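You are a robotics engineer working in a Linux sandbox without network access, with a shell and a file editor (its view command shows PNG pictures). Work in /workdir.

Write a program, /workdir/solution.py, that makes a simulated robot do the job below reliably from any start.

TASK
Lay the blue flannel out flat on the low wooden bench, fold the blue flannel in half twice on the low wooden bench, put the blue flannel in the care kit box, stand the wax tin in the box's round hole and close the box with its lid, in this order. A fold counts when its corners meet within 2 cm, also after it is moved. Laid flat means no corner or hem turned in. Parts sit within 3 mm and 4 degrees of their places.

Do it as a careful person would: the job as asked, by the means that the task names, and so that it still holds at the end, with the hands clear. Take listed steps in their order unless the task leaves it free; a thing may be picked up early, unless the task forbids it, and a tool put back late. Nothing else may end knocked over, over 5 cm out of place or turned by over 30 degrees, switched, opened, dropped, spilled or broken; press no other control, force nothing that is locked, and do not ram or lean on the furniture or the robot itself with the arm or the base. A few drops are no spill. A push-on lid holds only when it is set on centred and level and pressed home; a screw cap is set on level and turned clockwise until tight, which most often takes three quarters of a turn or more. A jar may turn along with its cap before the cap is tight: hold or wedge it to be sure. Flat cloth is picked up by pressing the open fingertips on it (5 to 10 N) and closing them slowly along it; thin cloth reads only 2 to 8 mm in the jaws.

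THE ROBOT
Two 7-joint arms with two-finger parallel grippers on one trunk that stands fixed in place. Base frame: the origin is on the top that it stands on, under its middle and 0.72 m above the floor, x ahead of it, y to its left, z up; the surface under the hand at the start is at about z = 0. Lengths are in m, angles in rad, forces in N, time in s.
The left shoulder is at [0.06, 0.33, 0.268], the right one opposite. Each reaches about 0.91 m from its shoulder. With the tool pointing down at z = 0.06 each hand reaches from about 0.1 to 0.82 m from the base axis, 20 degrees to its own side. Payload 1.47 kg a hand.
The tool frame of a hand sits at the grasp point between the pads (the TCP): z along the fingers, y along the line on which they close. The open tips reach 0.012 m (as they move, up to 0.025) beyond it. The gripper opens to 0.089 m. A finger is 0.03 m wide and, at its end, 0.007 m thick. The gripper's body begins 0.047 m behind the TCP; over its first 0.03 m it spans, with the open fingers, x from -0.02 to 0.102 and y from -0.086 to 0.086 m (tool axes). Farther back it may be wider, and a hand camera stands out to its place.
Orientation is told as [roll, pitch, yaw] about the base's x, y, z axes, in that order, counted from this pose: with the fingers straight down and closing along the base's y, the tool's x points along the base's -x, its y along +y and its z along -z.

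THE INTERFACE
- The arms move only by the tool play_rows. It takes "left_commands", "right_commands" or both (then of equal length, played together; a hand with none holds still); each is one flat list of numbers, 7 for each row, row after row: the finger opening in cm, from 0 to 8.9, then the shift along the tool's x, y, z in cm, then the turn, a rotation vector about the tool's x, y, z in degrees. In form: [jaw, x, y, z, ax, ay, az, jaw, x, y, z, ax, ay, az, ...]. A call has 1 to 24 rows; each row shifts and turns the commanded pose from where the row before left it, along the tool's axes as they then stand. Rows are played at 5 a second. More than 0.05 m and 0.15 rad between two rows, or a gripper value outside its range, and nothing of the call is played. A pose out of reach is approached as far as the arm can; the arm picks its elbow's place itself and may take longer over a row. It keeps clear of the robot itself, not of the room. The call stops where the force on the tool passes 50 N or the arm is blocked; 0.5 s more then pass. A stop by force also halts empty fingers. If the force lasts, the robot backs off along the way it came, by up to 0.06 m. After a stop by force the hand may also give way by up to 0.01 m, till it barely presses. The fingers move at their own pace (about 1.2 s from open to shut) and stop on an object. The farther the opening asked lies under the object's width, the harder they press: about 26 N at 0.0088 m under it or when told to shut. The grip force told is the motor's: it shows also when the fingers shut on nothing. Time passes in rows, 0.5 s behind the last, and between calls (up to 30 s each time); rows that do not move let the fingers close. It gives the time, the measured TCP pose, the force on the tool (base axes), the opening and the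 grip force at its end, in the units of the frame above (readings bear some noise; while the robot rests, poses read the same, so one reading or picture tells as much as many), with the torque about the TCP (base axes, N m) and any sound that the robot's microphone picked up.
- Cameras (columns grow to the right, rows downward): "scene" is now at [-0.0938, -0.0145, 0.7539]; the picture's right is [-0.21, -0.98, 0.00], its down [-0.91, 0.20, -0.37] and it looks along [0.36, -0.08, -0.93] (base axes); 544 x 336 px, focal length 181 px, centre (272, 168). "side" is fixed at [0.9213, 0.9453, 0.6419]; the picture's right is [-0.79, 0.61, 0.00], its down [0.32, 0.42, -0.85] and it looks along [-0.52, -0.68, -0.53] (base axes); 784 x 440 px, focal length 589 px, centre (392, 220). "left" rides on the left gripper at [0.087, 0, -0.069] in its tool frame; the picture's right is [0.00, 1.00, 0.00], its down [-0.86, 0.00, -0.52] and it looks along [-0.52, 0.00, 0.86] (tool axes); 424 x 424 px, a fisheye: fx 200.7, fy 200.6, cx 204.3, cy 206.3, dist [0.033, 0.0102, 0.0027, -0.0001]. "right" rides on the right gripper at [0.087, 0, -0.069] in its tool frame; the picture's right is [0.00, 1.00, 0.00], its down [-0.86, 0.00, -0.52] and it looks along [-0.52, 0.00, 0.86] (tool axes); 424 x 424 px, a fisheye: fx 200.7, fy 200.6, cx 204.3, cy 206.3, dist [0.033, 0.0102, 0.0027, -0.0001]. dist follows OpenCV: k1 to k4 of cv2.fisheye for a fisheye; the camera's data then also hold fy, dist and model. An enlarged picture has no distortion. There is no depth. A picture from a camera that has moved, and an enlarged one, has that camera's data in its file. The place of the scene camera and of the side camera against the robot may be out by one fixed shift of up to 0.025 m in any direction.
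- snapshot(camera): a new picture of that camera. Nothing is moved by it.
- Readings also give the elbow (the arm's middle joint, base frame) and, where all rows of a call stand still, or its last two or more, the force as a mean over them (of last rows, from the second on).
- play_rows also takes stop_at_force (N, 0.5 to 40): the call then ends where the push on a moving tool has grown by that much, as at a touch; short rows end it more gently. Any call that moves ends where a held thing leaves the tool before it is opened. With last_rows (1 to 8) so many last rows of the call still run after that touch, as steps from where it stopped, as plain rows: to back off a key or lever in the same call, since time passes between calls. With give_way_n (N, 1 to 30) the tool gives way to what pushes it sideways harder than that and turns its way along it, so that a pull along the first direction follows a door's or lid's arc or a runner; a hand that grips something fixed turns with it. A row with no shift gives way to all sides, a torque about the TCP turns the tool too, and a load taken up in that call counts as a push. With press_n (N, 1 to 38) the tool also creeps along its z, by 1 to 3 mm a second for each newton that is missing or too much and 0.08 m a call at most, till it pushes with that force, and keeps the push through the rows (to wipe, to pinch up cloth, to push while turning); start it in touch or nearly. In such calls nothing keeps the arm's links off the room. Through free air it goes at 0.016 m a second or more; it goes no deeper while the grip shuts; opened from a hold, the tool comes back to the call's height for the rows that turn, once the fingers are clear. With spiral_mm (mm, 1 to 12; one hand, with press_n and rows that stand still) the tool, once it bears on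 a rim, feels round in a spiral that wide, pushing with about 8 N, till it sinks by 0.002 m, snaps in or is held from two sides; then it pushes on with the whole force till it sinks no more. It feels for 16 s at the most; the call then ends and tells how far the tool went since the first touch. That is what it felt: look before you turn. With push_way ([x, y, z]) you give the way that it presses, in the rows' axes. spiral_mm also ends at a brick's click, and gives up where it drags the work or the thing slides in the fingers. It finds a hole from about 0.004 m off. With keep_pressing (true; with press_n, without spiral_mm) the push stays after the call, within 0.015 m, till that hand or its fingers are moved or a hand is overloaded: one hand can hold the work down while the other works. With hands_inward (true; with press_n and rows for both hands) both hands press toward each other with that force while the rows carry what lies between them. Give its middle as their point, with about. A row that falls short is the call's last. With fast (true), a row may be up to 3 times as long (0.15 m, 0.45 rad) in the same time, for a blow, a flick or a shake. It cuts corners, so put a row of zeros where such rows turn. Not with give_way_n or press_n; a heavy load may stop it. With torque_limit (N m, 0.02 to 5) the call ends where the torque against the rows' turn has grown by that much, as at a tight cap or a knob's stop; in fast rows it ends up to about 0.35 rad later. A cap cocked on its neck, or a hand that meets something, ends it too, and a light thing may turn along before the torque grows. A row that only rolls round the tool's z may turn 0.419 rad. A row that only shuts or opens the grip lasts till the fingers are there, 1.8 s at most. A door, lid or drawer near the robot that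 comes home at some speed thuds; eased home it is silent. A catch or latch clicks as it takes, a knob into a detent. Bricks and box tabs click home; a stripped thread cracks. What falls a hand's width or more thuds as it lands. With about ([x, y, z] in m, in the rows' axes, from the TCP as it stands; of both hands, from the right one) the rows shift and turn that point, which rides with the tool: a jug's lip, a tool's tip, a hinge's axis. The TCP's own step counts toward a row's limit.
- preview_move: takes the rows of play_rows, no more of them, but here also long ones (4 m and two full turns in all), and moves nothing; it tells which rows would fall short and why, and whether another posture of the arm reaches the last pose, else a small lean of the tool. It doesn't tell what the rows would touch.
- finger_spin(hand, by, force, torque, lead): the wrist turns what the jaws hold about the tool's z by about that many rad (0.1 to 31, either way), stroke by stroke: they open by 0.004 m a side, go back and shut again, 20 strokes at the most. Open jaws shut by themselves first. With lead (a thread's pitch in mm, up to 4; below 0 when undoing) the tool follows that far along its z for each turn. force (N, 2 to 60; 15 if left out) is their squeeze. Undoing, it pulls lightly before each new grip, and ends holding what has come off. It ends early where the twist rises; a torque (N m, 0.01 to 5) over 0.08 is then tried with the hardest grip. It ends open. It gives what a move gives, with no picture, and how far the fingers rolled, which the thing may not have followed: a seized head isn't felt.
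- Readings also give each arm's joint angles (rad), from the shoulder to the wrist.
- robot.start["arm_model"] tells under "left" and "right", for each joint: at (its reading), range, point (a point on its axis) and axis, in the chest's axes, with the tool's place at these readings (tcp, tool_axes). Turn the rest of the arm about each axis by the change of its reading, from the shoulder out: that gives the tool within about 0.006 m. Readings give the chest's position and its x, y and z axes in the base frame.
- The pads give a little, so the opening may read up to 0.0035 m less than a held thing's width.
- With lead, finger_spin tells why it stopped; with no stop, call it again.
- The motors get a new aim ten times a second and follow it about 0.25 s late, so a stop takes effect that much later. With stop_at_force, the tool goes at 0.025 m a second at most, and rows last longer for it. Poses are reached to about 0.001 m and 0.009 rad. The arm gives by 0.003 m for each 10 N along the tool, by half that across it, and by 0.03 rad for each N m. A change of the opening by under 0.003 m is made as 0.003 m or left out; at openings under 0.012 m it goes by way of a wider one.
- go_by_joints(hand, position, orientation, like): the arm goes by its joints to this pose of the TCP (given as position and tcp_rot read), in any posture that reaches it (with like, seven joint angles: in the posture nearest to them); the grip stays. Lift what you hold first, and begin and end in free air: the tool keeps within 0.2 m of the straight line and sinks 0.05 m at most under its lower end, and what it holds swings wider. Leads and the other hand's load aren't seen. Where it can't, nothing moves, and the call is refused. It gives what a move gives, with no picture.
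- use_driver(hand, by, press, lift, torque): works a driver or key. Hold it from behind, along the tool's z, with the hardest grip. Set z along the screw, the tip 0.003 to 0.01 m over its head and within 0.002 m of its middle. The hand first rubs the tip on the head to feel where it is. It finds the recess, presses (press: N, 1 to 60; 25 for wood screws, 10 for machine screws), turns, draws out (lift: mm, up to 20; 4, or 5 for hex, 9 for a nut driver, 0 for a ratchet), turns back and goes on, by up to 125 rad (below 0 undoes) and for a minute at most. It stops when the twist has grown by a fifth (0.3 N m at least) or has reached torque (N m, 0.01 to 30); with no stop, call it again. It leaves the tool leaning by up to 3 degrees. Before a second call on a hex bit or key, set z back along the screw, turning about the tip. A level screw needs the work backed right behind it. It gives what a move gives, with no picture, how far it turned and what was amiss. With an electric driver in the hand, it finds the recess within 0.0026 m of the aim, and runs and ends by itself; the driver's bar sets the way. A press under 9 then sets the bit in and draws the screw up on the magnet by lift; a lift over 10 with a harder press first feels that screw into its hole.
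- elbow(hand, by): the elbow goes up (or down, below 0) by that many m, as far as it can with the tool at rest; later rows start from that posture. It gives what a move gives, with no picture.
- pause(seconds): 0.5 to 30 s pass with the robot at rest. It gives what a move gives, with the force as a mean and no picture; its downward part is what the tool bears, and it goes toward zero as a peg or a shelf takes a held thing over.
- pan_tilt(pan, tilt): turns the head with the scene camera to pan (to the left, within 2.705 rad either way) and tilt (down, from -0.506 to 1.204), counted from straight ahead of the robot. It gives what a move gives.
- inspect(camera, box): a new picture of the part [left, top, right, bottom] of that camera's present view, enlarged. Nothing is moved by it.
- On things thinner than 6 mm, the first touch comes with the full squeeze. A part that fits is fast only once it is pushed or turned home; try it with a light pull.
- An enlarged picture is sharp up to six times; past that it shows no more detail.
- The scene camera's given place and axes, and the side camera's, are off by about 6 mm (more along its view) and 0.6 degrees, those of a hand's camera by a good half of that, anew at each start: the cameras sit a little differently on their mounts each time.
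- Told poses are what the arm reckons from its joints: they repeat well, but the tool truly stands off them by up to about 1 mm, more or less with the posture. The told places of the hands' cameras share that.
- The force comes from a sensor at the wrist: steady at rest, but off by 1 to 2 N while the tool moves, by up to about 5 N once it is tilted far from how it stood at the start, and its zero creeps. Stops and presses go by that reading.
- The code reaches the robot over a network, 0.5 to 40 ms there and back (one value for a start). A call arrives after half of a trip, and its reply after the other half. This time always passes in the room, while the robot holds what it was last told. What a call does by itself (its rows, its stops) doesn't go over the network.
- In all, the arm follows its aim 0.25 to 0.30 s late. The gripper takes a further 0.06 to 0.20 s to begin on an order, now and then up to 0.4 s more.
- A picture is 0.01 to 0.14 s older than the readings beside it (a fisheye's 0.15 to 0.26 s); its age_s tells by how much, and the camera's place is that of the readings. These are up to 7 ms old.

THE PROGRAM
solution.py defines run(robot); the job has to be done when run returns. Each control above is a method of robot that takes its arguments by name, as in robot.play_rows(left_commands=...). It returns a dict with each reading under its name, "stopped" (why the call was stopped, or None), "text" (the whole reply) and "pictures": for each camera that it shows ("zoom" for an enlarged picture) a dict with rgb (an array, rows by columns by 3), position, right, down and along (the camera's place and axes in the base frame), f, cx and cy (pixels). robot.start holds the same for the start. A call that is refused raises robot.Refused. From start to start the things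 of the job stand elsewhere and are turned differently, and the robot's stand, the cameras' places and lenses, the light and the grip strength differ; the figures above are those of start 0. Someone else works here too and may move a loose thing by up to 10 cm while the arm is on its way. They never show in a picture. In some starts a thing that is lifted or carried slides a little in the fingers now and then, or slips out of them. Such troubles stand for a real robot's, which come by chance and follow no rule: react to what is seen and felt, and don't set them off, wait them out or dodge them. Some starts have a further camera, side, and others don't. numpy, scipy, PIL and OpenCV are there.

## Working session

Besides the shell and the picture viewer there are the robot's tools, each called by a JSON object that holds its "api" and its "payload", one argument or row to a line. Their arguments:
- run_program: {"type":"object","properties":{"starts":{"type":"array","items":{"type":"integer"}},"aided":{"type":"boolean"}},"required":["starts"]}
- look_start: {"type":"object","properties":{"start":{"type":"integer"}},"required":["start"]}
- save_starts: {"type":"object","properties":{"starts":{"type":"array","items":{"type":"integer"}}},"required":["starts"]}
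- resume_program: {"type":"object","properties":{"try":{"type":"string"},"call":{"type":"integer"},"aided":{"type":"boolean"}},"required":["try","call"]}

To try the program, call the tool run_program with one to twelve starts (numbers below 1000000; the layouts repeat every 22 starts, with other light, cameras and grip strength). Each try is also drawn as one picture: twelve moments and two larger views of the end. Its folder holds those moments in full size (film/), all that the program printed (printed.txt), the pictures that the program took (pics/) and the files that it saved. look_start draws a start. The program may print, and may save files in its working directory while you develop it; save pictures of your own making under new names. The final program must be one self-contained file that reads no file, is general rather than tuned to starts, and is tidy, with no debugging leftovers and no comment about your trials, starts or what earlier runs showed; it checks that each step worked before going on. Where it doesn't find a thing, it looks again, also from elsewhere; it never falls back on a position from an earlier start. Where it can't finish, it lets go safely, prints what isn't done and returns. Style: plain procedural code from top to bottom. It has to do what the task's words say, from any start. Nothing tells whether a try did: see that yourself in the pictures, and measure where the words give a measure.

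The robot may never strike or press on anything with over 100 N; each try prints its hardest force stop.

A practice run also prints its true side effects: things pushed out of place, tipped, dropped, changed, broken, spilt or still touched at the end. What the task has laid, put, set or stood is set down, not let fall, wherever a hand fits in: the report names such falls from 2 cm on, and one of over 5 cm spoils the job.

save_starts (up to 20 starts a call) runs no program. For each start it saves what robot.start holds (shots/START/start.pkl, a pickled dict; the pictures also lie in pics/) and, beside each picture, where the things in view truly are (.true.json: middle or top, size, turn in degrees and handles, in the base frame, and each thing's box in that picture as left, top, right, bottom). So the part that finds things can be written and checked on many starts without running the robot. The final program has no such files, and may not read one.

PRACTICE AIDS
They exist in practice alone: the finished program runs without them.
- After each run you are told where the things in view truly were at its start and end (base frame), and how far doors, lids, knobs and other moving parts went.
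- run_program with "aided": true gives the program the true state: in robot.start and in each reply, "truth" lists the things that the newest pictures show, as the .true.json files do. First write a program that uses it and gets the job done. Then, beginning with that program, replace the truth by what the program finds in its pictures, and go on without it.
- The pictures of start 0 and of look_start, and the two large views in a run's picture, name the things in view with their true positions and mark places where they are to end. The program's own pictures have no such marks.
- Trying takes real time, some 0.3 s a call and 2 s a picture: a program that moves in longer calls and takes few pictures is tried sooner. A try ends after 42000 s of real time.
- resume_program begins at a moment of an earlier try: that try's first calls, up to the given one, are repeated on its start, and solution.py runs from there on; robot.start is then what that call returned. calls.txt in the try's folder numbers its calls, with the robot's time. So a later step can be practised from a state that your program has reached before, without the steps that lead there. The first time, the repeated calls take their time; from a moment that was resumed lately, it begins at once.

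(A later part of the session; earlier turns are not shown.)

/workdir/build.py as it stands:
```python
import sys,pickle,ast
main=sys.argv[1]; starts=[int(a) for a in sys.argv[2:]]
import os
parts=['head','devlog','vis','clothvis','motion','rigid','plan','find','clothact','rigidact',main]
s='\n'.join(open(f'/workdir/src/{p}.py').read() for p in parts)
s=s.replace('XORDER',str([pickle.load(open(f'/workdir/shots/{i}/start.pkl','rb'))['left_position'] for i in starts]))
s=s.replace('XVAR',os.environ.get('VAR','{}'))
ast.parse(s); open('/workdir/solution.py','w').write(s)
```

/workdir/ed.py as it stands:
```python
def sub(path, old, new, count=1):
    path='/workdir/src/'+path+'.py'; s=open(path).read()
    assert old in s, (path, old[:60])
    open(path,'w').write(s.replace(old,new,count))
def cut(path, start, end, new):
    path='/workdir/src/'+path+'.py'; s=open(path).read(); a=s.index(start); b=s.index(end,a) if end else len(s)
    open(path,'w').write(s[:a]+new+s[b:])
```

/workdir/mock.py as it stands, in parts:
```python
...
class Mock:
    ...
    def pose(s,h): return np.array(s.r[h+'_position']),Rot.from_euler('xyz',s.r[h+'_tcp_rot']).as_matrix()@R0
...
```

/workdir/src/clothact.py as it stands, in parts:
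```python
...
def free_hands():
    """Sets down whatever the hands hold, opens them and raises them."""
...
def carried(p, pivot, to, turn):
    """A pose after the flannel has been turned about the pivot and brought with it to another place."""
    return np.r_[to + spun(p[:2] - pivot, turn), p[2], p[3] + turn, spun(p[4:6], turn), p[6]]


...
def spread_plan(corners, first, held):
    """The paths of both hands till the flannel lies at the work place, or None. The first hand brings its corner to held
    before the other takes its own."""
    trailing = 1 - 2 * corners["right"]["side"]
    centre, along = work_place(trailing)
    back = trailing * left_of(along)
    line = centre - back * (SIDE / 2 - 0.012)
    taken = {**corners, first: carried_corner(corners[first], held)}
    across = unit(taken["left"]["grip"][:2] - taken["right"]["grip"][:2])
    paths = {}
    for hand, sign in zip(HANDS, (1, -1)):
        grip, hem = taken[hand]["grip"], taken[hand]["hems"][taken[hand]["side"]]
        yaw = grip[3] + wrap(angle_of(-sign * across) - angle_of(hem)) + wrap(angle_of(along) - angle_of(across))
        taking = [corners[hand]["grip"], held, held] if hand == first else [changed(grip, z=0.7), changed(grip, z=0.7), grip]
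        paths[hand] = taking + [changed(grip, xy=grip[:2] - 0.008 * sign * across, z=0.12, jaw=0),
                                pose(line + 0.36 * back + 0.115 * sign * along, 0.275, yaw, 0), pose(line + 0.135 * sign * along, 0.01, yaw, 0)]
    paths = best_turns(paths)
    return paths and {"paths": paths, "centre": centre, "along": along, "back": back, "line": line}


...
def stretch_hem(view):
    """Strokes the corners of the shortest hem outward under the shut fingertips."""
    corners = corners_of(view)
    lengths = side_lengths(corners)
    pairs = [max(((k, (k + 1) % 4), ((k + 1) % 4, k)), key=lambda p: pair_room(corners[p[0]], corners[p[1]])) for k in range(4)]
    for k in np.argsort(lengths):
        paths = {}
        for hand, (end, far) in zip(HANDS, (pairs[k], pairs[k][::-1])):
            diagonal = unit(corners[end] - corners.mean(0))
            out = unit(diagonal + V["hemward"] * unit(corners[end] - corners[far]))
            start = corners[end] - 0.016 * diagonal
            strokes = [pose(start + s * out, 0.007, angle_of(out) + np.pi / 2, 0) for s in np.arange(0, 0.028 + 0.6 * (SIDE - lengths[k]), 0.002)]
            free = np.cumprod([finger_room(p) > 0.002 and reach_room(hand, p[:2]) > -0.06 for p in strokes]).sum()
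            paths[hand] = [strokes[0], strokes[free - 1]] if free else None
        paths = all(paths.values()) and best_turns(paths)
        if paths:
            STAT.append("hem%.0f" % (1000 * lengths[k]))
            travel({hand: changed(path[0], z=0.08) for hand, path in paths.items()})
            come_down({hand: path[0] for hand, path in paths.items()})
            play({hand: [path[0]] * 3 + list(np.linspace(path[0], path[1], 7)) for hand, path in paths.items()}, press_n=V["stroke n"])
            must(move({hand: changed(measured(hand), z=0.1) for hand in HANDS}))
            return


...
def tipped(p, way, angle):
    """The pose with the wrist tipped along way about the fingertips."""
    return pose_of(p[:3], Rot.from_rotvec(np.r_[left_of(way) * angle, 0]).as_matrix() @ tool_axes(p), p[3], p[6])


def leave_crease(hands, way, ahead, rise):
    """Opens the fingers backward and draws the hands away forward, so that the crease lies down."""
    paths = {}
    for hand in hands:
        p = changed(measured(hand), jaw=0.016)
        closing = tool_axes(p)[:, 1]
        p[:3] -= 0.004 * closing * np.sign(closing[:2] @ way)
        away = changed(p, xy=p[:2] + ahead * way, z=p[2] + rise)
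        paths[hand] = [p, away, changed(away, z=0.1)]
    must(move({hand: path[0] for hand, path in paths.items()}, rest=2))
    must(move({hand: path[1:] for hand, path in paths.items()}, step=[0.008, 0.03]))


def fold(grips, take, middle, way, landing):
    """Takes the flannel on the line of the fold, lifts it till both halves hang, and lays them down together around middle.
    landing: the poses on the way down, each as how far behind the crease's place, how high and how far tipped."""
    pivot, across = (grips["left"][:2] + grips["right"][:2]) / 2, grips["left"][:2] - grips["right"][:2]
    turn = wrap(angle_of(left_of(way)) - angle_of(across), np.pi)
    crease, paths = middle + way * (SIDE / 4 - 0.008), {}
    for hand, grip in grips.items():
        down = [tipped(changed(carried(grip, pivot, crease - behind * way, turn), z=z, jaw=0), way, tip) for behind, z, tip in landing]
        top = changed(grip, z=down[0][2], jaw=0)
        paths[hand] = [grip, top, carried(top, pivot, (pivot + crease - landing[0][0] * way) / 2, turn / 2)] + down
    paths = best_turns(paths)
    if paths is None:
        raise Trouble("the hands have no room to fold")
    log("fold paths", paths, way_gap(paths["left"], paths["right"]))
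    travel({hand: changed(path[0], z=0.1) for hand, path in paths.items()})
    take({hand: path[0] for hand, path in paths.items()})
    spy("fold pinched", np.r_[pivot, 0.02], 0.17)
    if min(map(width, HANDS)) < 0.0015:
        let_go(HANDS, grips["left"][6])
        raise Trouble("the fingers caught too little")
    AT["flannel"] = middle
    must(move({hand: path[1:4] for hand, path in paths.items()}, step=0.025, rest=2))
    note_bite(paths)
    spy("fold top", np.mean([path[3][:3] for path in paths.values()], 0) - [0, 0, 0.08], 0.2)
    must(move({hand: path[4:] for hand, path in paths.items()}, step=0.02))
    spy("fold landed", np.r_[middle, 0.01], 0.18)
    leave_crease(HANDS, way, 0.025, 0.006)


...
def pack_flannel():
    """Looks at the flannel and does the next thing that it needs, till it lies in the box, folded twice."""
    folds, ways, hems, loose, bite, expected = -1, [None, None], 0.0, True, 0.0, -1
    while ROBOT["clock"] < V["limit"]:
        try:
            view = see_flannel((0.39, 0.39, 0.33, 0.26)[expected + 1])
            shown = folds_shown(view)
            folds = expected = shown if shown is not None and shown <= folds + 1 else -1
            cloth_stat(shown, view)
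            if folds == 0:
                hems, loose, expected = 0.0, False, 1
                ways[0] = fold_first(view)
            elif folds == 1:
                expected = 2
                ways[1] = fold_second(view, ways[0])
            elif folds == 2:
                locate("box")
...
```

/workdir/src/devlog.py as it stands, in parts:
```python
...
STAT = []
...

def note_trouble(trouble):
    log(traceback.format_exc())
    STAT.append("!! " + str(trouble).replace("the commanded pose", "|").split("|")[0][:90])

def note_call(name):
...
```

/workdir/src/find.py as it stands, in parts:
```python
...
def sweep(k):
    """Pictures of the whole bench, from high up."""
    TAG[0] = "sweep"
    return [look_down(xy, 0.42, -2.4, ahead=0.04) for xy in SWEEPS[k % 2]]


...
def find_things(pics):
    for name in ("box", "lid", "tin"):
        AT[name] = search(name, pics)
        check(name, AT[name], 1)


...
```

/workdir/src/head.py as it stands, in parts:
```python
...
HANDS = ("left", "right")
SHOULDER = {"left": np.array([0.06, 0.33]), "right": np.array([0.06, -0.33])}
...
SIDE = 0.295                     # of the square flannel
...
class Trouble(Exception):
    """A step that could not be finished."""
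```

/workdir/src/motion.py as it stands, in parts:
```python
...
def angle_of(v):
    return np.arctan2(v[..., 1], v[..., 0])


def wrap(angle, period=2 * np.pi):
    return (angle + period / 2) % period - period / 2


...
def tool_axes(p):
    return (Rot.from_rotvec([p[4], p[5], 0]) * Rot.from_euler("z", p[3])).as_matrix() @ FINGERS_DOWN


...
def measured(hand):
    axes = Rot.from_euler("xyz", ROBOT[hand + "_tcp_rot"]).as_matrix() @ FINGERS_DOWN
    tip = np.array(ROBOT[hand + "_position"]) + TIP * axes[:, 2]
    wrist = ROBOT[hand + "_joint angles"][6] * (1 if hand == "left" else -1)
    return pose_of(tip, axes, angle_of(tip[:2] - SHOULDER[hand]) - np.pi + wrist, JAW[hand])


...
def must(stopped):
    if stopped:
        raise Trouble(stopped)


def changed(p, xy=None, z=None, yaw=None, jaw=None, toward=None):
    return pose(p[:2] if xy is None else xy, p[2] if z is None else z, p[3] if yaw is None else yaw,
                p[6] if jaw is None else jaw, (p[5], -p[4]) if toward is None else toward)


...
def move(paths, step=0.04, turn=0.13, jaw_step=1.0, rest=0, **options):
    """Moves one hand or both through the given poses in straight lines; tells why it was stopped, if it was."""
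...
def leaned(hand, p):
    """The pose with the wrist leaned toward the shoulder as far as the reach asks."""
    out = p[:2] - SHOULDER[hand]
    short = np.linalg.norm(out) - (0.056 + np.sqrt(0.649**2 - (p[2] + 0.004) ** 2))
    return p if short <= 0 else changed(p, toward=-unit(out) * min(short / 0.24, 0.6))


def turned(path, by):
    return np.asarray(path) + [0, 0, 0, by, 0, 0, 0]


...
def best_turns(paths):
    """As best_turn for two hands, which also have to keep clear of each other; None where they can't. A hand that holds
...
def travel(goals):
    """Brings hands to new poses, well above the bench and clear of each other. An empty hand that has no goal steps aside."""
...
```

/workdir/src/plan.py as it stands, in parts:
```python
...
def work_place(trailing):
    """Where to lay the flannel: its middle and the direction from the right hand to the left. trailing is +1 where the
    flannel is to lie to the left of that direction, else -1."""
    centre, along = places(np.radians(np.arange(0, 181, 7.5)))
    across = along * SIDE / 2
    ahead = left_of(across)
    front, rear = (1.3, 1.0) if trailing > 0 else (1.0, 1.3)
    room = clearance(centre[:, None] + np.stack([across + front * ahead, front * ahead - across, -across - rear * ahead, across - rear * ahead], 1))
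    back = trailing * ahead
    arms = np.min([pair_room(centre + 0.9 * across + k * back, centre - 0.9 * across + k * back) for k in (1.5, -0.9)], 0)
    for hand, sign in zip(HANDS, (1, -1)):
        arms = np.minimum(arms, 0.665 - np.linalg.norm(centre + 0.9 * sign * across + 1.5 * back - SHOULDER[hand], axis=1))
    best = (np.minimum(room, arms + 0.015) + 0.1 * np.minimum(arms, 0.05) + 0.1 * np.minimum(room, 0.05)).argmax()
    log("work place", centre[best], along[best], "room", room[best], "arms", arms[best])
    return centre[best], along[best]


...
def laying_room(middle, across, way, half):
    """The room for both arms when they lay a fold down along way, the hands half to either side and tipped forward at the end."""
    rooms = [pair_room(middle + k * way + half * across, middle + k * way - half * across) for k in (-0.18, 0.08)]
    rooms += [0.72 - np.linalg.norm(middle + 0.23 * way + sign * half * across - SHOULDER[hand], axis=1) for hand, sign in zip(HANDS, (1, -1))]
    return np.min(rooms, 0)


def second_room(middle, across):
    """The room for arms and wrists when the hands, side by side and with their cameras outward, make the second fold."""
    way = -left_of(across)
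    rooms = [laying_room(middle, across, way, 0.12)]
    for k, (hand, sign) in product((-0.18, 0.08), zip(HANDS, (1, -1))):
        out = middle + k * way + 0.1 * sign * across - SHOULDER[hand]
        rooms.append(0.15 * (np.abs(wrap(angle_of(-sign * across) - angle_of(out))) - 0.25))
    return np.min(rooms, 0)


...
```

```bash
cd /workdir && python3 - <<'E'
from ed import *
sub('clothact','must(move({hand: changed(measured(hand), z=0.1) for hand in HANDS}))\n            return','must(move({hand: [changed(measured(hand), z=0.04), changed(measured(hand), z=0.1, jaw=0.04)] for hand in HANDS}))\n            return')
E
python3 build.py e7 0 1 2 3 4 5 6 7 8 9 10 11 && (python3 mock.py 1 2 3 6 > /tmp/m1.txt 2>&1 & python3 mock.py 14 15 20 9 > /tmp/m2.txt 2>&1; wait); cat /tmp/m1.txt /tmp/m2.txt | cut -c1-250
```

```text
k 1
  !! out of range right [0.662 0.086 0.032] 0.656 -0.99
  !! out of range right [0.667 0.086 0.032] 0.659 -1.0
  !! out of range right [0.671 0.086 0.032] 0.663 -1.0
  !! out of range right [0.676 0.086 0.032] 0.667 -1.0
  !! out of range right [0.676 0.086 0.065] 0.669 -1.0
  !! out of range right [0.676 0.086 0.095] 0.671 -1.0
  !! out of range right [0.676 0.086 0.125] 0.675 -1.0
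  !! out of range left [ 0.514 -0.011  0.041] 0.659 1.05
  !! out of range left [ 0.514 -0.011  0.067] 0.658 1.05
  !! out of range left [ 0.514 -0.011  0.094] 0.658 1.05
  !! out of range left [ 0.514 -0.011  0.121] 0.66 1.05
real 22
1 @17
 
 19s sNone a0.29 [130 130 194 194] o0.99 z10: pair(l1* r0)drag72 l2.5 pair(l0* r1)drag0 r2.5 span285 
 70s sNone a0.96 [280 280 296 296] o0.99 z10: hem280 
 83s s0 a1.02 [296 296 296 296] o0.99 z10: l2.5/r2.5 l2.5/r2.5 
 106s s1 a0.51 [148 148 296 296] o0.99 z10: l2.5/r2.5 l2.5/r2.5 
 130s s2 a0.26 [148 148 150 150] o0.99 z10: l2.5 l2.5 l2.5 
 153s s2 a0.24 [150 150 150 150] o0.99 z10: @155
 l51.0 touch-0.0 top18.0 tin off1.0 @188
 lid z10.4 t0.1 l20.0 held x-0.1 z0.1 a0.0 s1.00 touch0.0 lid z48.3 t0.0 top48.0 @226

k 2
real 22
2 @17
 
 19s sNone a0.27 [130 130 180 180] o0.99 z10: pair(l1* r3)drag58 l2.5 pair(l0* r1)drag0 r2.5 span285 
 70s sNone a0.96 [280 280 296 296] o0.99 z10: hem280 
 84s s0 a1.02 [296 296 296 296] o0.99 z10: l2.5/r2.5 l2.5/r2.5 
 107s s1 a0.51 [148 148 296 296] o0.99 z10: l2.5/r2.5 l2.5/r2.5 
 131s s2 a0.26 [148 148 150 150] o0.99 z10: l2.5 l2.5 l2.5 
 151s s2 a0.24 [150 150 150 150] o0.99 z10: @153
 l51.0 touch-0.0 top18.0 tin off1.3 @184
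 lid z10.4 t0.1 l20.0 held x0.1 z0.1 a-0.0 s1.00 touch0.0 lid z48.3 t0.1 top48.0 @222

k 3
  !! out of range right [0.588 0.175 0.065] 0.656 -0.83
  !! out of range right [0.588 0.175 0.095] 0.659 -0.83
  !! out of range right [0.588 0.175 0.125] 0.663 -0.83
  !! out of range left [0.529 0.01  0.033] 0.658 1.01
  !! out of range left [0.53  0.007 0.036] 0.66 1.01
  !! out of range left [0.531 0.001 0.038] 0.665 1.02
  !! out of range left [ 0.533 -0.005  0.039] 0.67 1.03
  !! out of range left [ 0.535 -0.011  0.041] 0.675 1.03
  !! out of range left [ 0.535 -0.011  0.067] 0.674 1.03
  !! out of range left [ 0.535 -0.011  0.094] 0.674 1.03
  !! out of range left [ 0.535 -0.011  0.121] 0.676 1.03
real 20
3 @17
 
 19s sNone a0.29 [130 130 195 195] o0.99 z10: pair(l2* rx)drag185 l2.5 pair(l0* r1)drag0 r2.5 span285 
 71s sNone a0.96 [280 280 296 296] o0.99 z10: hem281 
 84s s0 a1.02 [296 296 296 296] o0.99 z10: l2.5/r2.5 l2.5/r2.5 
 108s s1 a0.51 [148 148 296 296] o0.99 z10: l2.5/r2.5 l2.5/r2.5 
 132s s2 a0.26 [148 148 150 150] o0.99 z10: l2.5 l2.5 l2.5 
 155s s2 a0.24 [150 150 150 150] o0.99 z10: @157
 l51.0 touch-0.0 top18.0 tin off1.0 @189
 lid z10.4 t0.1 l20.0 held x-0.0 z0.1 a0.0 s1.00 touch0.0 lid z48.3 t0.0 top48.0 @228

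k 6
  !! out of range right [0.581 0.172 0.125] 0.656 -0.43
real 20
6 @17
 
 19s sNone a0.30 [130 130 233 233] o0.99 z10: pair(l2* rx)drag184 l2.5 pair(l0* r1)drag0 r2.5 span285 
 71s sNone a0.96 [280 280 296 296] o0.99 z10: hem280 
 84s s0 a1.02 [296 296 296 296] o0.99 z10: l2.5/r2.5 l2.5/r2.5 
 105s s1 a0.51 [148 148 296 296] o0.99 z10: l2.5/r2.5 l2.5/r2.5 
 129s s2 a0.26 [148 148 150 150] o0.99 z10: l2.5 l2.5 l2.5 
 150s s2 a0.24 [150 150 150 150] o0.99 z10: @152
 l51.0 touch-0.0 top18.0 tin off0.9 @183
 lid z10.4 t0.1 l20.0 held x0.1 z0.1 a0.0 s1.00 touch0.0 lid z48.3 t0.0 top48.0 @220

k 9
  !! out of range right [0.658 0.095 0.032] 0.658 -0.98
  !! out of range right [0.663 0.095 0.032] 0.662 -0.98
  !! out of range right [0.668 0.096 0.032] 0.666 -0.99
  !! out of range right [0.668 0.096 0.065] 0.667 -0.99
  !! out of range right [0.668 0.096 0.095] 0.67 -0.99
  !! out of range right [0.668 0.096 0.125] 0.674 -0.99
  !! out of range right [0.543 0.042 0.041] 0.658 2.11
  !! out of range right [0.543 0.042 0.067] 0.657 2.11
  !! out of range right [0.543 0.042 0.094] 0.657 2.11
  !! out of range right [0.543 0.042 0.121] 0.659 2.11
real 22
14 @17
 
 19s sNone a0.34 [130 130 224 224] o0.99 z10: pair(l1* rx)drag310 l2.5 pair(l0* r1)drag0 r2.5 span285 
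 72s sNone a0.96 [280 280 296 296] o0.99 z10: hem280 
 86s s0 a1.02 [296 296 296 296] o0.99 z10: l2.5/r2.5 l2.5/r2.5 
 108s s1 a0.51 [148 148 296 296] o0.99 z10: l2.5/r2.5 l2.5/r2.5 
 132s s2 a0.26 [148 148 150 150] o0.99 z10: l2.5 l2.5 l2.5 
 152s s2 a0.24 [150 150 150 150] o0.99 z10: @154
 l51.0 touch-0.0 top18.0 tin off1.1 @187
 lid z10.4 t0.1 l20.0 held x0.0 z0.1 a0.0 s1.00 touch0.0 lid z48.3 t0.0 top48.0 @225

k 5
  !! joints out of range right [0.578 0.185 0.105] 0.66 -0.41
  !! out of range right [0.578 0.185 0.099] 0.659 -0.41
  !! out of range right [0.578 0.185 0.093] 0.658 -0.41
  !! out of range right [0.578 0.185 0.087] 0.658 -0.41
  !! out of range right [0.578 0.185 0.081] 0.657 -0.41
  !! out of range right [0.578 0.185 0.075] 0.657 -0.41
  !! out of range right [0.578 0.185 0.066] 0.656 -0.41
  !! out of range right [0.578 0.185 0.058] 0.655 -0.41
  !! out of range right [0.578 0.185 0.049] 0.655 -0.41
  !! out of range right [0.578 0.185 0.065] 0.656 -0.41
  !! out of range right [0.578 0.185 0.095] 0.659 -0.41
  !! out of range right [0.578 0.185 0.125] 0.663 -0.41
  !! out of range left [0.531 0.011 0.038] 0.658 1.0
  !! out of range left [0.532 0.005 0.039] 0.663 1.01
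  !! out of range left [ 0.534 -0.001  0.041] 0.668 1.01
  !! out of range left [ 0.534 -0.001  0.067] 0.667 1.01
  !! out of range left [ 0.534 -0.001  0.094] 0.667 1.01
  !! out of range left [ 0.534 -0.001  0.121] 0.669 1.01
real 21
15 @17
 
 19s sNone a0.28 [130 130 207 207] o0.99 z10: pair(l2* rx)drag199 l2.5 pair(l0* r1)drag0 r2.5 span285 
 71s sNone a0.96 [280 280 296 296] o0.99 z10: hem280 
 84s s0 a1.02 [296 296 296 296] o0.99 z10: l2.5/r2.5 l2.5/r2.5 
 108s s1 a0.51 [148 148 296 296] o0.99 z10: l2.5/r2.5 l2.5/r2.5 
 132s s2 a0.26 [148 148 150 150] o0.99 z10: l2.5 l2.5 l2.5 
 154s s2 a0.24 [150 150 150 150] o0.99 z10: @157
 l51.0 touch-0.0 top18.0 tin off1.0 @189
 lid z10.4 t0.0 l20.0 held x-0.1 z0.2 a0.0 s1.00 touch0.0 lid z48.3 t0.1 top48.0 @228

k 9
real 114
20 @17
 
 19s sNone a0.31 [130 130 205 205] o0.99 z10: pair(l1* rx)drag244 l2.5 pair(l0* r1)drag0 r2.5 span285 
 72s sNone a0.96 [280 280 296 296] o0.99 z10: hem280 
 85s s0 a1.01 [296 296 296 296] o0.99 z10: l2.5/r2.5 l2.5/r2.5 
 108s s1 a0.51 [148 148 296 296] o0.99 z10: !! the hands have no room to fold 
 119s s1 a0.51 [148 148 296 296] o0.99 z10: !! the hands have no room to fold 
 130s s1 a0.51 [148 148 296 296] o0.99 z10: !! the hands have no room to fold 
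 140s s1 a0.51 [148 148 296 296] o0.99 z10: !! the hands have no room to fold 
 151s s1 a0.51 [148 148 296 296] o0.99 z10: !! the hands have no room to fold 
 162s s1 a0.51 [148 148 296 296] o0.99 z10: !! the hands have no room to fold 
 173s s1 a0.51 [148 148 296 296] o0.99 z10: !! the hands have no room to fold 
 184s s1 a0.51 [148 148 296 296] o0.99 z10: !! the hands have no room to fold 
 195s s1 a0.51 [148 148 296 296] o0.99 z10: !! the hands have no room to fold 
 206s s1 a0.51 [148 148 296 296] o0.99 z10: !! the hands have no room to fold 
 217s s1 a0.51 [148 148 296 296] o0.99 z10: !! the hands have no room to fold 
 228s s1 a0.51 [148 148 296 296] o0.99 z10: !! the hands have no room to fold 
 239s s1 a0.51 [148 148 296 296] o0.99 z10: !! the hands have no room to fold 
 250s s1 a0.51 [148 148 296 296] o0.99 z10: !! the hands have no room to fold 
 261s s1 a0.51 [148 148 296 296] o0.99 z10: !! the hands have no room to fold 
 272s s1 a0.51 [148 148 296 296] o0.99 z10: !! the hands have no room to fold 
 283s s1 a0.51 [148 148 296 296] o0.99 z10: !! the hands have no room to fold 
 294s s1 a0.51 [148 148 296 296] o0.99 z10: !! the hands have no room to fold 
 305s s1 a0.51 [148 148 296 296] o0.99 z10: !! the hands have no room to fold 
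 316s s1 a0.51 [148 148 296 296] o0.99 z10: !! the hands have no room to fold 
 327s s1 a0.51 [148 148 296 296] o0.99 z10: !! the hands have no room to fold 
 338s s1 a0.51 [148 148 296 296] o0.99 z10: !! the hands have no room to fold 
 349s s1 a0.51 [148 148 296 296] o0.99 z10: !! the hands have no room to fold 
 360s s1 a0.51 [148 148 296 296] o0.99 z10: !! the hands have no room to fold 
 371s s1 a0.51 [148 148 296 296] o0.99 z10: !! the hands have no room to fold 
 382s s1 a0.51 [148 148 296 296] o0.99 z10: !! the hands have no room to fold 
 393s s1 a0.51 [148 148 296 296] o0.99 z10: !! the hands have no room to fold !! the flannel would not lie as it should @400
 l51.0 touch0.0 top18.0 tin off1.2 @433
 lid z10.4 t0.1 l20.0 held x0.1 z-0.2 a-0.1 s1.00 touch0.0 lid z48.3 t0.2 top48.0 @470

k 9
real 20
9 @17
 
 19s sNone a0.31 [130 130 207 207] o0.99 z10: pair(l1* rx)drag276 l2.5 pair(l0* r1)drag0 r2.5 span285 
 73s sNone a0.96 [280 280 296 296] o0.99 z10: hem280 
 86s s0 a1.01 [296 296 296 296] o0.99 z10: l2.5/r2.5 l2.5/r2.5 
 108s s1 a0.51 [148 148 296 296] o0.99 z10: l2.5/r2.5 l2.5/r2.5 
 132s s2 a0.26 [148 148 150 150] o0.99 z10: l2.5 l2.5 l2.5 
 152s s2 a0.24 [150 150 150 150] o0.99 z10: @154
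 l51.0 touch-0.0 top18.0 tin off0.9 @187
 lid z10.5 t0.1 l20.0 held x-0.1 z0.1 a0.0 s1.00 touch0.0 lid z48.3 t0.1 top48.0 @223
```

```bash
cd /workdir && for i in 1 2 3 6 9 14 15 20; do echo == $i; grep "strip\|work place" /tmp/mock$i/log.txt | sed -n '1p;3,4p' | cut -c1-200; done; grep -m2 "seen 1" /tmp/mock20/log.txt | cut -c1-300; grep -m3 "check" /tmp/mock20/log.txt | cut -c1-200
```

```text
== 1
[  27.9     8] work place [0.46 0.08] [0.7071 0.7071] room 0.026846494666746518 arms 0.07130241481275146
[  83.3    13] strip 1 [0.43 0.06] 105.0 [-0.0018  0.0529 -0.0047]
[  83.3    13] strip -1 [0.44 0.08] 15.0 [-0.0069 -0.007  -0.0052]
== 2
[  27.9     8] work place [0.45 0.08] [0.7071 0.7071] room 0.037040378981584327 arms 0.07374842354819355
[  27.9     9] work place [0.35 0.17] [0.7071 0.7071] room 0.040845921199533515 arms 0.02988878788670865
[  44.0    12] work place [0.35 0.17] [0.7071 0.7071] room 0.040845921199533515 arms 0.02988878788670865
== 3
[  27.9     7] work place [0.39 0.17] [0.7071 0.7071] room 0.015830177816197555 arms 0.04346334186982348
[  84.3    12] strip 1 [0.45 0.06] 105.0 [-0.0092  0.0377 -0.0096]
[  84.3    12] strip -1 [0.33 0.11] 37.0 [-0.017   0.0083 -0.011 ]
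== 6
[  27.9     7] work place [0.36 0.18] [0.7071 0.7071] room 0.025705252483502243 arms 0.027357985570359067
[  83.9    11] strip 1 [0.46 0.09] 7.0 [-0.008   0.005  -0.0037]
[  83.9    12] strip -1 [0.44 0.07] 15.0 [-0.0052 -0.005  -0.0003]
== 9
[  27.9     7] work place [0.47 0.09] [0.7071 0.7071] room 0.015825432535785347 arms 0.06588095639693803
[  85.9    11] strip 1 [0.46 0.09] 8.0 [-0.0073  0.0052 -0.0039]
[  85.9    11] strip -1 [0.44 0.07] 15.0 [-0.0047 -0.0051 -0.0005]
== 14
[  27.9     8] work place [0.45 0.09] [0.7071 0.7071] room 0.02549319580048414 arms 0.06580944292470561
[  85.5    13] strip 1 [0.42 0.06] 105.0 [-0.0082  0.0444 -0.0039]
[  85.5    13] strip -1 [0.44 0.08] 15.0 [-0.0075 -0.0069 -0.0052]
== 15
[  27.9     8] work place [0.39 0.18] [0.7071 0.7071] room 0.008760979929449172 arms 0.04673365408825236
[  84.3    12] strip 1 [0.45 0.07] 105.0 [-0.0112  0.033  -0.0107]
[  84.3    13] strip -1 [0.34 0.08] 30.0 [-0.0062  0.0175 -0.0053]
== 20
[  27.9     7] work place [0.44 0.04] [0.7071 0.7071] room 0.019309349320702676 arms 0.05564446789928926
[  85.1    12] strip 1 [0.41 0.05] 105.0 [-0.0008  0.0417  0.0019]
[  85.1    12] strip -1 [0.38 0.07] 37.0 [-0.0076  0.0477 -0.0073]
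[ 107.5    13] seen 1 true [[0.5424839836363775, 0.10128825756819104, 0.0], [0.45245978412727395, 0.21876014145001668, 0.0], [0.21751601636362272, 0.03871174243180963, 0.0], [0.3075402158727263, -0.078760141450016, 0.0]] 0.99 0.01
[ 118.5    16] seen 1 true [[0.5424839836363775, 0.10128825756819104, 0.0], [0.45245978412727395, 0.21876014145001668, 0.0], [0.21751601636362272, 0.03871174243180963, 0.0], [0.3075402158727263, -0.078760141450016, 0.0]] 0.99 0.01
[  16.9     3] check box close share 1.00 err mm [0.2 0.1] deg 0.0 z 0.044 [0. 0.] true [np.float64(0.6861999999999999), np.float64(0.1838), np.float64(0.0)] 0
[  16.9     4] check lid close share 1.00 err mm [0.2 0.1] deg -0.0 z 0.01 [0. 0.] true [np.float64(0.244), np.float64(-0.212), np.float64(0.0)] 0
[  16.9     5] check tin close share 1.00 err mm [ 0.1 -0.2] deg 0.0 z 0.031 [0. 0.] true [np.float64(0.13), np.float64(-0.08), np.float64(0.0)] 0
```

```bash
cd /workdir && python3 - <<'E'
from ed import *
cut('plan','    for k, (hand, sign) in product((-0.18, 0.08), zip(HANDS, (1, -1))):','    return np.min(rooms, 0)\n\n\ndef strip_place','''    for hand, sign in zip(HANDS, (1, -1)):
        off = [wrap(angle_of(-sign * across) - angle_of(middle + k * way + 0.06 * sign * across - SHOULDER[hand])) for k in (-0.18, 0.1)]
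        rooms.append(0.15 * (np.maximum(np.min(off, 0), -np.max(off, 0)) - 0.25))
''')
sub('clothact','paths[hand] = [p, away, changed(away, z=0.1)]','paths[hand] = [p, away, leaned(hand, changed(away, z=0.1, toward=(0, 0)))]')
sub('clothact','strokes = [pose(start + s * out, 0.007, angle_of(out) + np.pi / 2, 0) for s','strokes = [leaned(hand, pose(start + s * out, 0.007, angle_of(out) + np.pi / 2, 0)) for s')
sub('clothact','travel({hand: changed(path[0], z=0.08) for hand, path in paths.items()})\n            come_down','travel({hand: leaned(hand, changed(path[0], z=0.08)) for hand, path in paths.items()})\n            come_down')
sub('clothact','[changed(measured(hand), z=0.04), changed(measured(hand), z=0.1, jaw=0.04)]','[changed(measured(hand), z=0.04), leaned(hand, changed(measured(hand), z=0.1, jaw=0.04))]')
sub('clothact','''    folds, ways, hems, loose, bite, expected = -1, [None, None], 0.0, True, 0.0, -1
''','''    folds, ways, hems, loose, bite, expected, failures = -1, [None, None], 0.0, True, 0.0, -1, 0
''')
sub('clothact','''            folds = expected = shown if shown is not None and shown <= folds + 1 else -1
''','''            failures *= shown == folds
            folds = expected = shown if shown is not None and shown <= folds + 1 and failures < 3 else -1
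''')
sub('clothact','''            note_trouble(trouble)
            free_hands()
            find_things(sweep(0))''','''            note_trouble(trouble)
            failures += 1
            free_hands()
            find_things(sweep(0))''')
E
python3 build.py e7 0 1 2 3 4 5 6 7 8 9 10 11 && (python3 mock.py 1 3 4 5 7 > /tmp/m1.txt 2>&1 & python3 mock.py 14 15 20 8 10 > /tmp/m2.txt 2>&1; wait); cat /tmp/m1.txt /tmp/m2.txt | grep "!!\|^k\|@" | cut -c1-150
```

```text
k 1
  !! out of range left [ 0.514 -0.011  0.041] 0.659 1.05
1 @17
 155s s2 a0.24 [150 150 150 150] o0.99 z10: @157
 l51.0 touch-0.0 top18.0 tin off0.9 @190
 lid z10.4 t0.1 l20.0 held x-0.1 z0.1 a0.0 s1.00 touch0.0 lid z48.3 t0.0 top48.0 @228
k 3
  !! out of range left [0.529 0.01  0.033] 0.658 1.01
  !! out of range left [0.53  0.007 0.036] 0.66 1.01
  !! out of range left [0.531 0.001 0.038] 0.665 1.02
  !! out of range left [ 0.533 -0.005  0.039] 0.67 1.03
  !! out of range left [ 0.535 -0.011  0.041] 0.675 1.03
3 @17
 157s s2 a0.24 [150 150 150 150] o0.99 z10: @159
 l51.0 touch-0.0 top18.0 tin off1.0 @191
 lid z10.4 t0.1 l20.0 held x-0.0 z0.1 a0.0 s1.00 touch0.0 lid z48.3 t0.0 top48.0 @230
k 4
4 @17
 150s s2 a0.24 [150 150 150 150] o0.99 z10: @152
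 l51.0 touch-0.0 top18.0 tin off0.8 @184
 lid z10.4 t0.1 l20.0 held x-0.1 z0.1 a0.0 s1.00 touch0.0 lid z48.3 t0.1 top48.0 @221
k 5
  !! out of range left [ 0.494 -0.031  0.041] 0.657 1.1
5 @17
 155s s2 a0.24 [150 150 150 150] o0.99 z10: @157
 l51.0 touch-0.0 top18.0 tin off0.8 @206
 lid z10.4 t0.0 l20.0 held x-0.1 z0.2 a-0.0 s1.00 touch0.0 lid z48.3 t0.0 top48.0 @243
k 7
7 @17
 151s s2 a0.24 [150 150 150 150] o0.99 z10: @153
 l51.0 touch-0.0 top18.0 tin off0.9 @186
 lid z10.4 t0.1 l20.0 held x0.1 z0.1 a0.0 s1.00 touch0.0 lid z48.3 t0.1 top48.0 @222
k 9
  !! out of range right [0.543 0.042 0.041] 0.658 2.11
14 @17
 152s s2 a0.24 [150 150 150 150] o0.99 z10: @154
 l51.0 touch-0.0 top18.0 tin off1.1 @187
 lid z10.4 t0.1 l20.0 held x0.0 z0.1 a0.0 s1.00 touch0.0 lid z48.3 t0.0 top48.0 @225
k 5
  !! out of range left [0.531 0.011 0.038] 0.658 1.0
  !! out of range left [0.532 0.005 0.039] 0.663 1.01
  !! out of range left [ 0.534 -0.001  0.041] 0.668 1.01
15 @17
 156s s2 a0.24 [150 150 150 150] o0.99 z10: @159
 l51.0 touch-0.0 top18.0 tin off1.0 @191
 lid z10.4 t0.0 l20.0 held x-0.1 z0.2 a0.0 s1.00 touch0.0 lid z48.3 t0.1 top48.0 @230
k 9
  !! out of range left [0.521 0.002 0.038] 0.657 1.03
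  !! out of range left [ 0.523 -0.004  0.039] 0.662 1.04
  !! out of range left [ 0.525 -0.01   0.041] 0.667 1.04
20 @17
 157s s2 a0.24 [150 150 150 150] o0.99 z10: @159
 l51.0 touch-0.0 top18.0 tin off1.3 @190
 lid z10.4 t0.1 l20.0 held x0.0 z0.2 a-0.0 s1.00 touch0.0 lid z48.3 t0.1 top48.0 @227
k 8
8 @17
 150s s2 a0.24 [150 150 150 150] o0.99 z10: @152
 l51.0 touch-0.0 top18.0 tin off1.0 @185
 lid z10.3 t0.1 l20.0 held x0.0 z0.1 a0.0 s1.00 touch0.0 lid z48.3 t0.1 top48.0 @222
k 10
10 @17
 151s s2 a0.24 [150 150 150 150] o0.99 z10: @153
 l51.0 touch-0.0 top18.0 tin off1.1 @184
 lid z10.4 t0.1 l20.0 held x0.1 z0.2 a-0.0 s1.00 touch0.0 lid z48.3 t0.2 top48.0 @221
```

```bash
cd /workdir && python3 - <<'E'
from ed import *
sub('motion','def turned(path, by):','''def within_reach(hand, p):
    wrist = p[:3] - 0.325 * tool_axes(p)[:, 2]
    return np.hypot(np.linalg.norm(wrist[:2] - SHOULDER[hand]) - 0.076, wrist[2] - 0.321) < 0.645


def turned(path, by):''')
cut('clothact','    crease, paths = middle + way * (SIDE / 4 - 0.008), {}','    paths = best_turns(paths)\n    if paths is None:\n        raise Trouble("the hands have no room to fold")','''    crease, paths = middle + way * (SIDE / 4 - 0.008), {}
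    share = next((share for share in (1, 0.8, 0.6, 0.4, 0.2) if all(
        within_reach(hand, tipped(carried(grip, pivot, crease + 0.025 * way, turn), way, share * landing[-1][2])) for hand, grip in grips.items())), 0)
    STAT.append("tip%.2f" % (share * landing[-1][2]))
    for hand, grip in grips.items():
        down = [tipped(changed(carried(grip, pivot, crease - behind * way, turn), z=z, jaw=0), way, share * tip) for behind, z, tip in landing]
        top = changed(grip, z=down[0][2], jaw=0)
        paths[hand] = [grip, top, carried(top, pivot, (pivot + crease - landing[0][0] * way) / 2, turn / 2)] + down
''')
E
python3 build.py e7 0 1 2 3 4 5 6 7 8 9 10 11 && (python3 mock.py 3  > /tmp/m1.txt 2>&1 & python3 mock.py 20 > /tmp/m2.txt 2>&1; wait); cat /tmp/m1.txt /tmp/m2.txt | cut -c1-150
```

```text
k 3
real 22
3 @17
 
 19s sNone a0.29 [130 130 195 195] o0.99 z10: pair(l2* rx)drag185 l2.5 pair(l0* r1)drag0 r2.5 span285 
 71s sNone a0.96 [280 280 296 296] o0.99 z10: hem281 
 84s s0 a1.02 [296 296 296 296] o0.99 z10: tip0.00 l2.5/r2.5 l2.5/r2.5 
 108s s1 a0.51 [148 148 296 296] o0.99 z10: tip0.33 l2.5/r2.5 l2.5/r2.5 
 133s s2 a0.26 [148 148 150 150] o0.99 z10: l2.5 l2.5 l2.5 
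 156s s2 a0.24 [150 150 150 150] o0.99 z10: @158
 l51.0 touch-0.0 top18.0 tin off1.2 @191
 lid z10.4 t0.1 l20.0 held x-0.0 z0.1 a0.0 s1.00 touch0.0 lid z48.3 t0.0 top48.0 @230

k 9
real 22
20 @17
 
 19s sNone a0.31 [130 130 205 205] o0.99 z10: pair(l1* rx)drag244 l2.5 pair(l0* r1)drag0 r2.5 span285 
 72s sNone a0.96 [280 280 296 296] o0.99 z10: hem280 
 85s s0 a1.01 [296 296 296 296] o0.99 z10: tip0.00 l2.5/r2.5 l2.5/r2.5 
 108s s1 a0.51 [148 148 296 296] o0.99 z10: tip0.44 l2.5/r2.5 l2.5/r2.5 
 134s s2 a0.26 [148 148 150 150] o0.99 z10: l2.5 l2.5 l2.5 
 156s s2 a0.24 [150 150 150 150] o0.99 z10: @158
 l51.0 touch-0.0 top18.0 tin off1.2 @190
 lid z10.4 t0.1 l20.0 held x0.0 z0.2 a-0.0 s1.00 touch0.0 lid z48.3 t0.1 top48.0 @227
```

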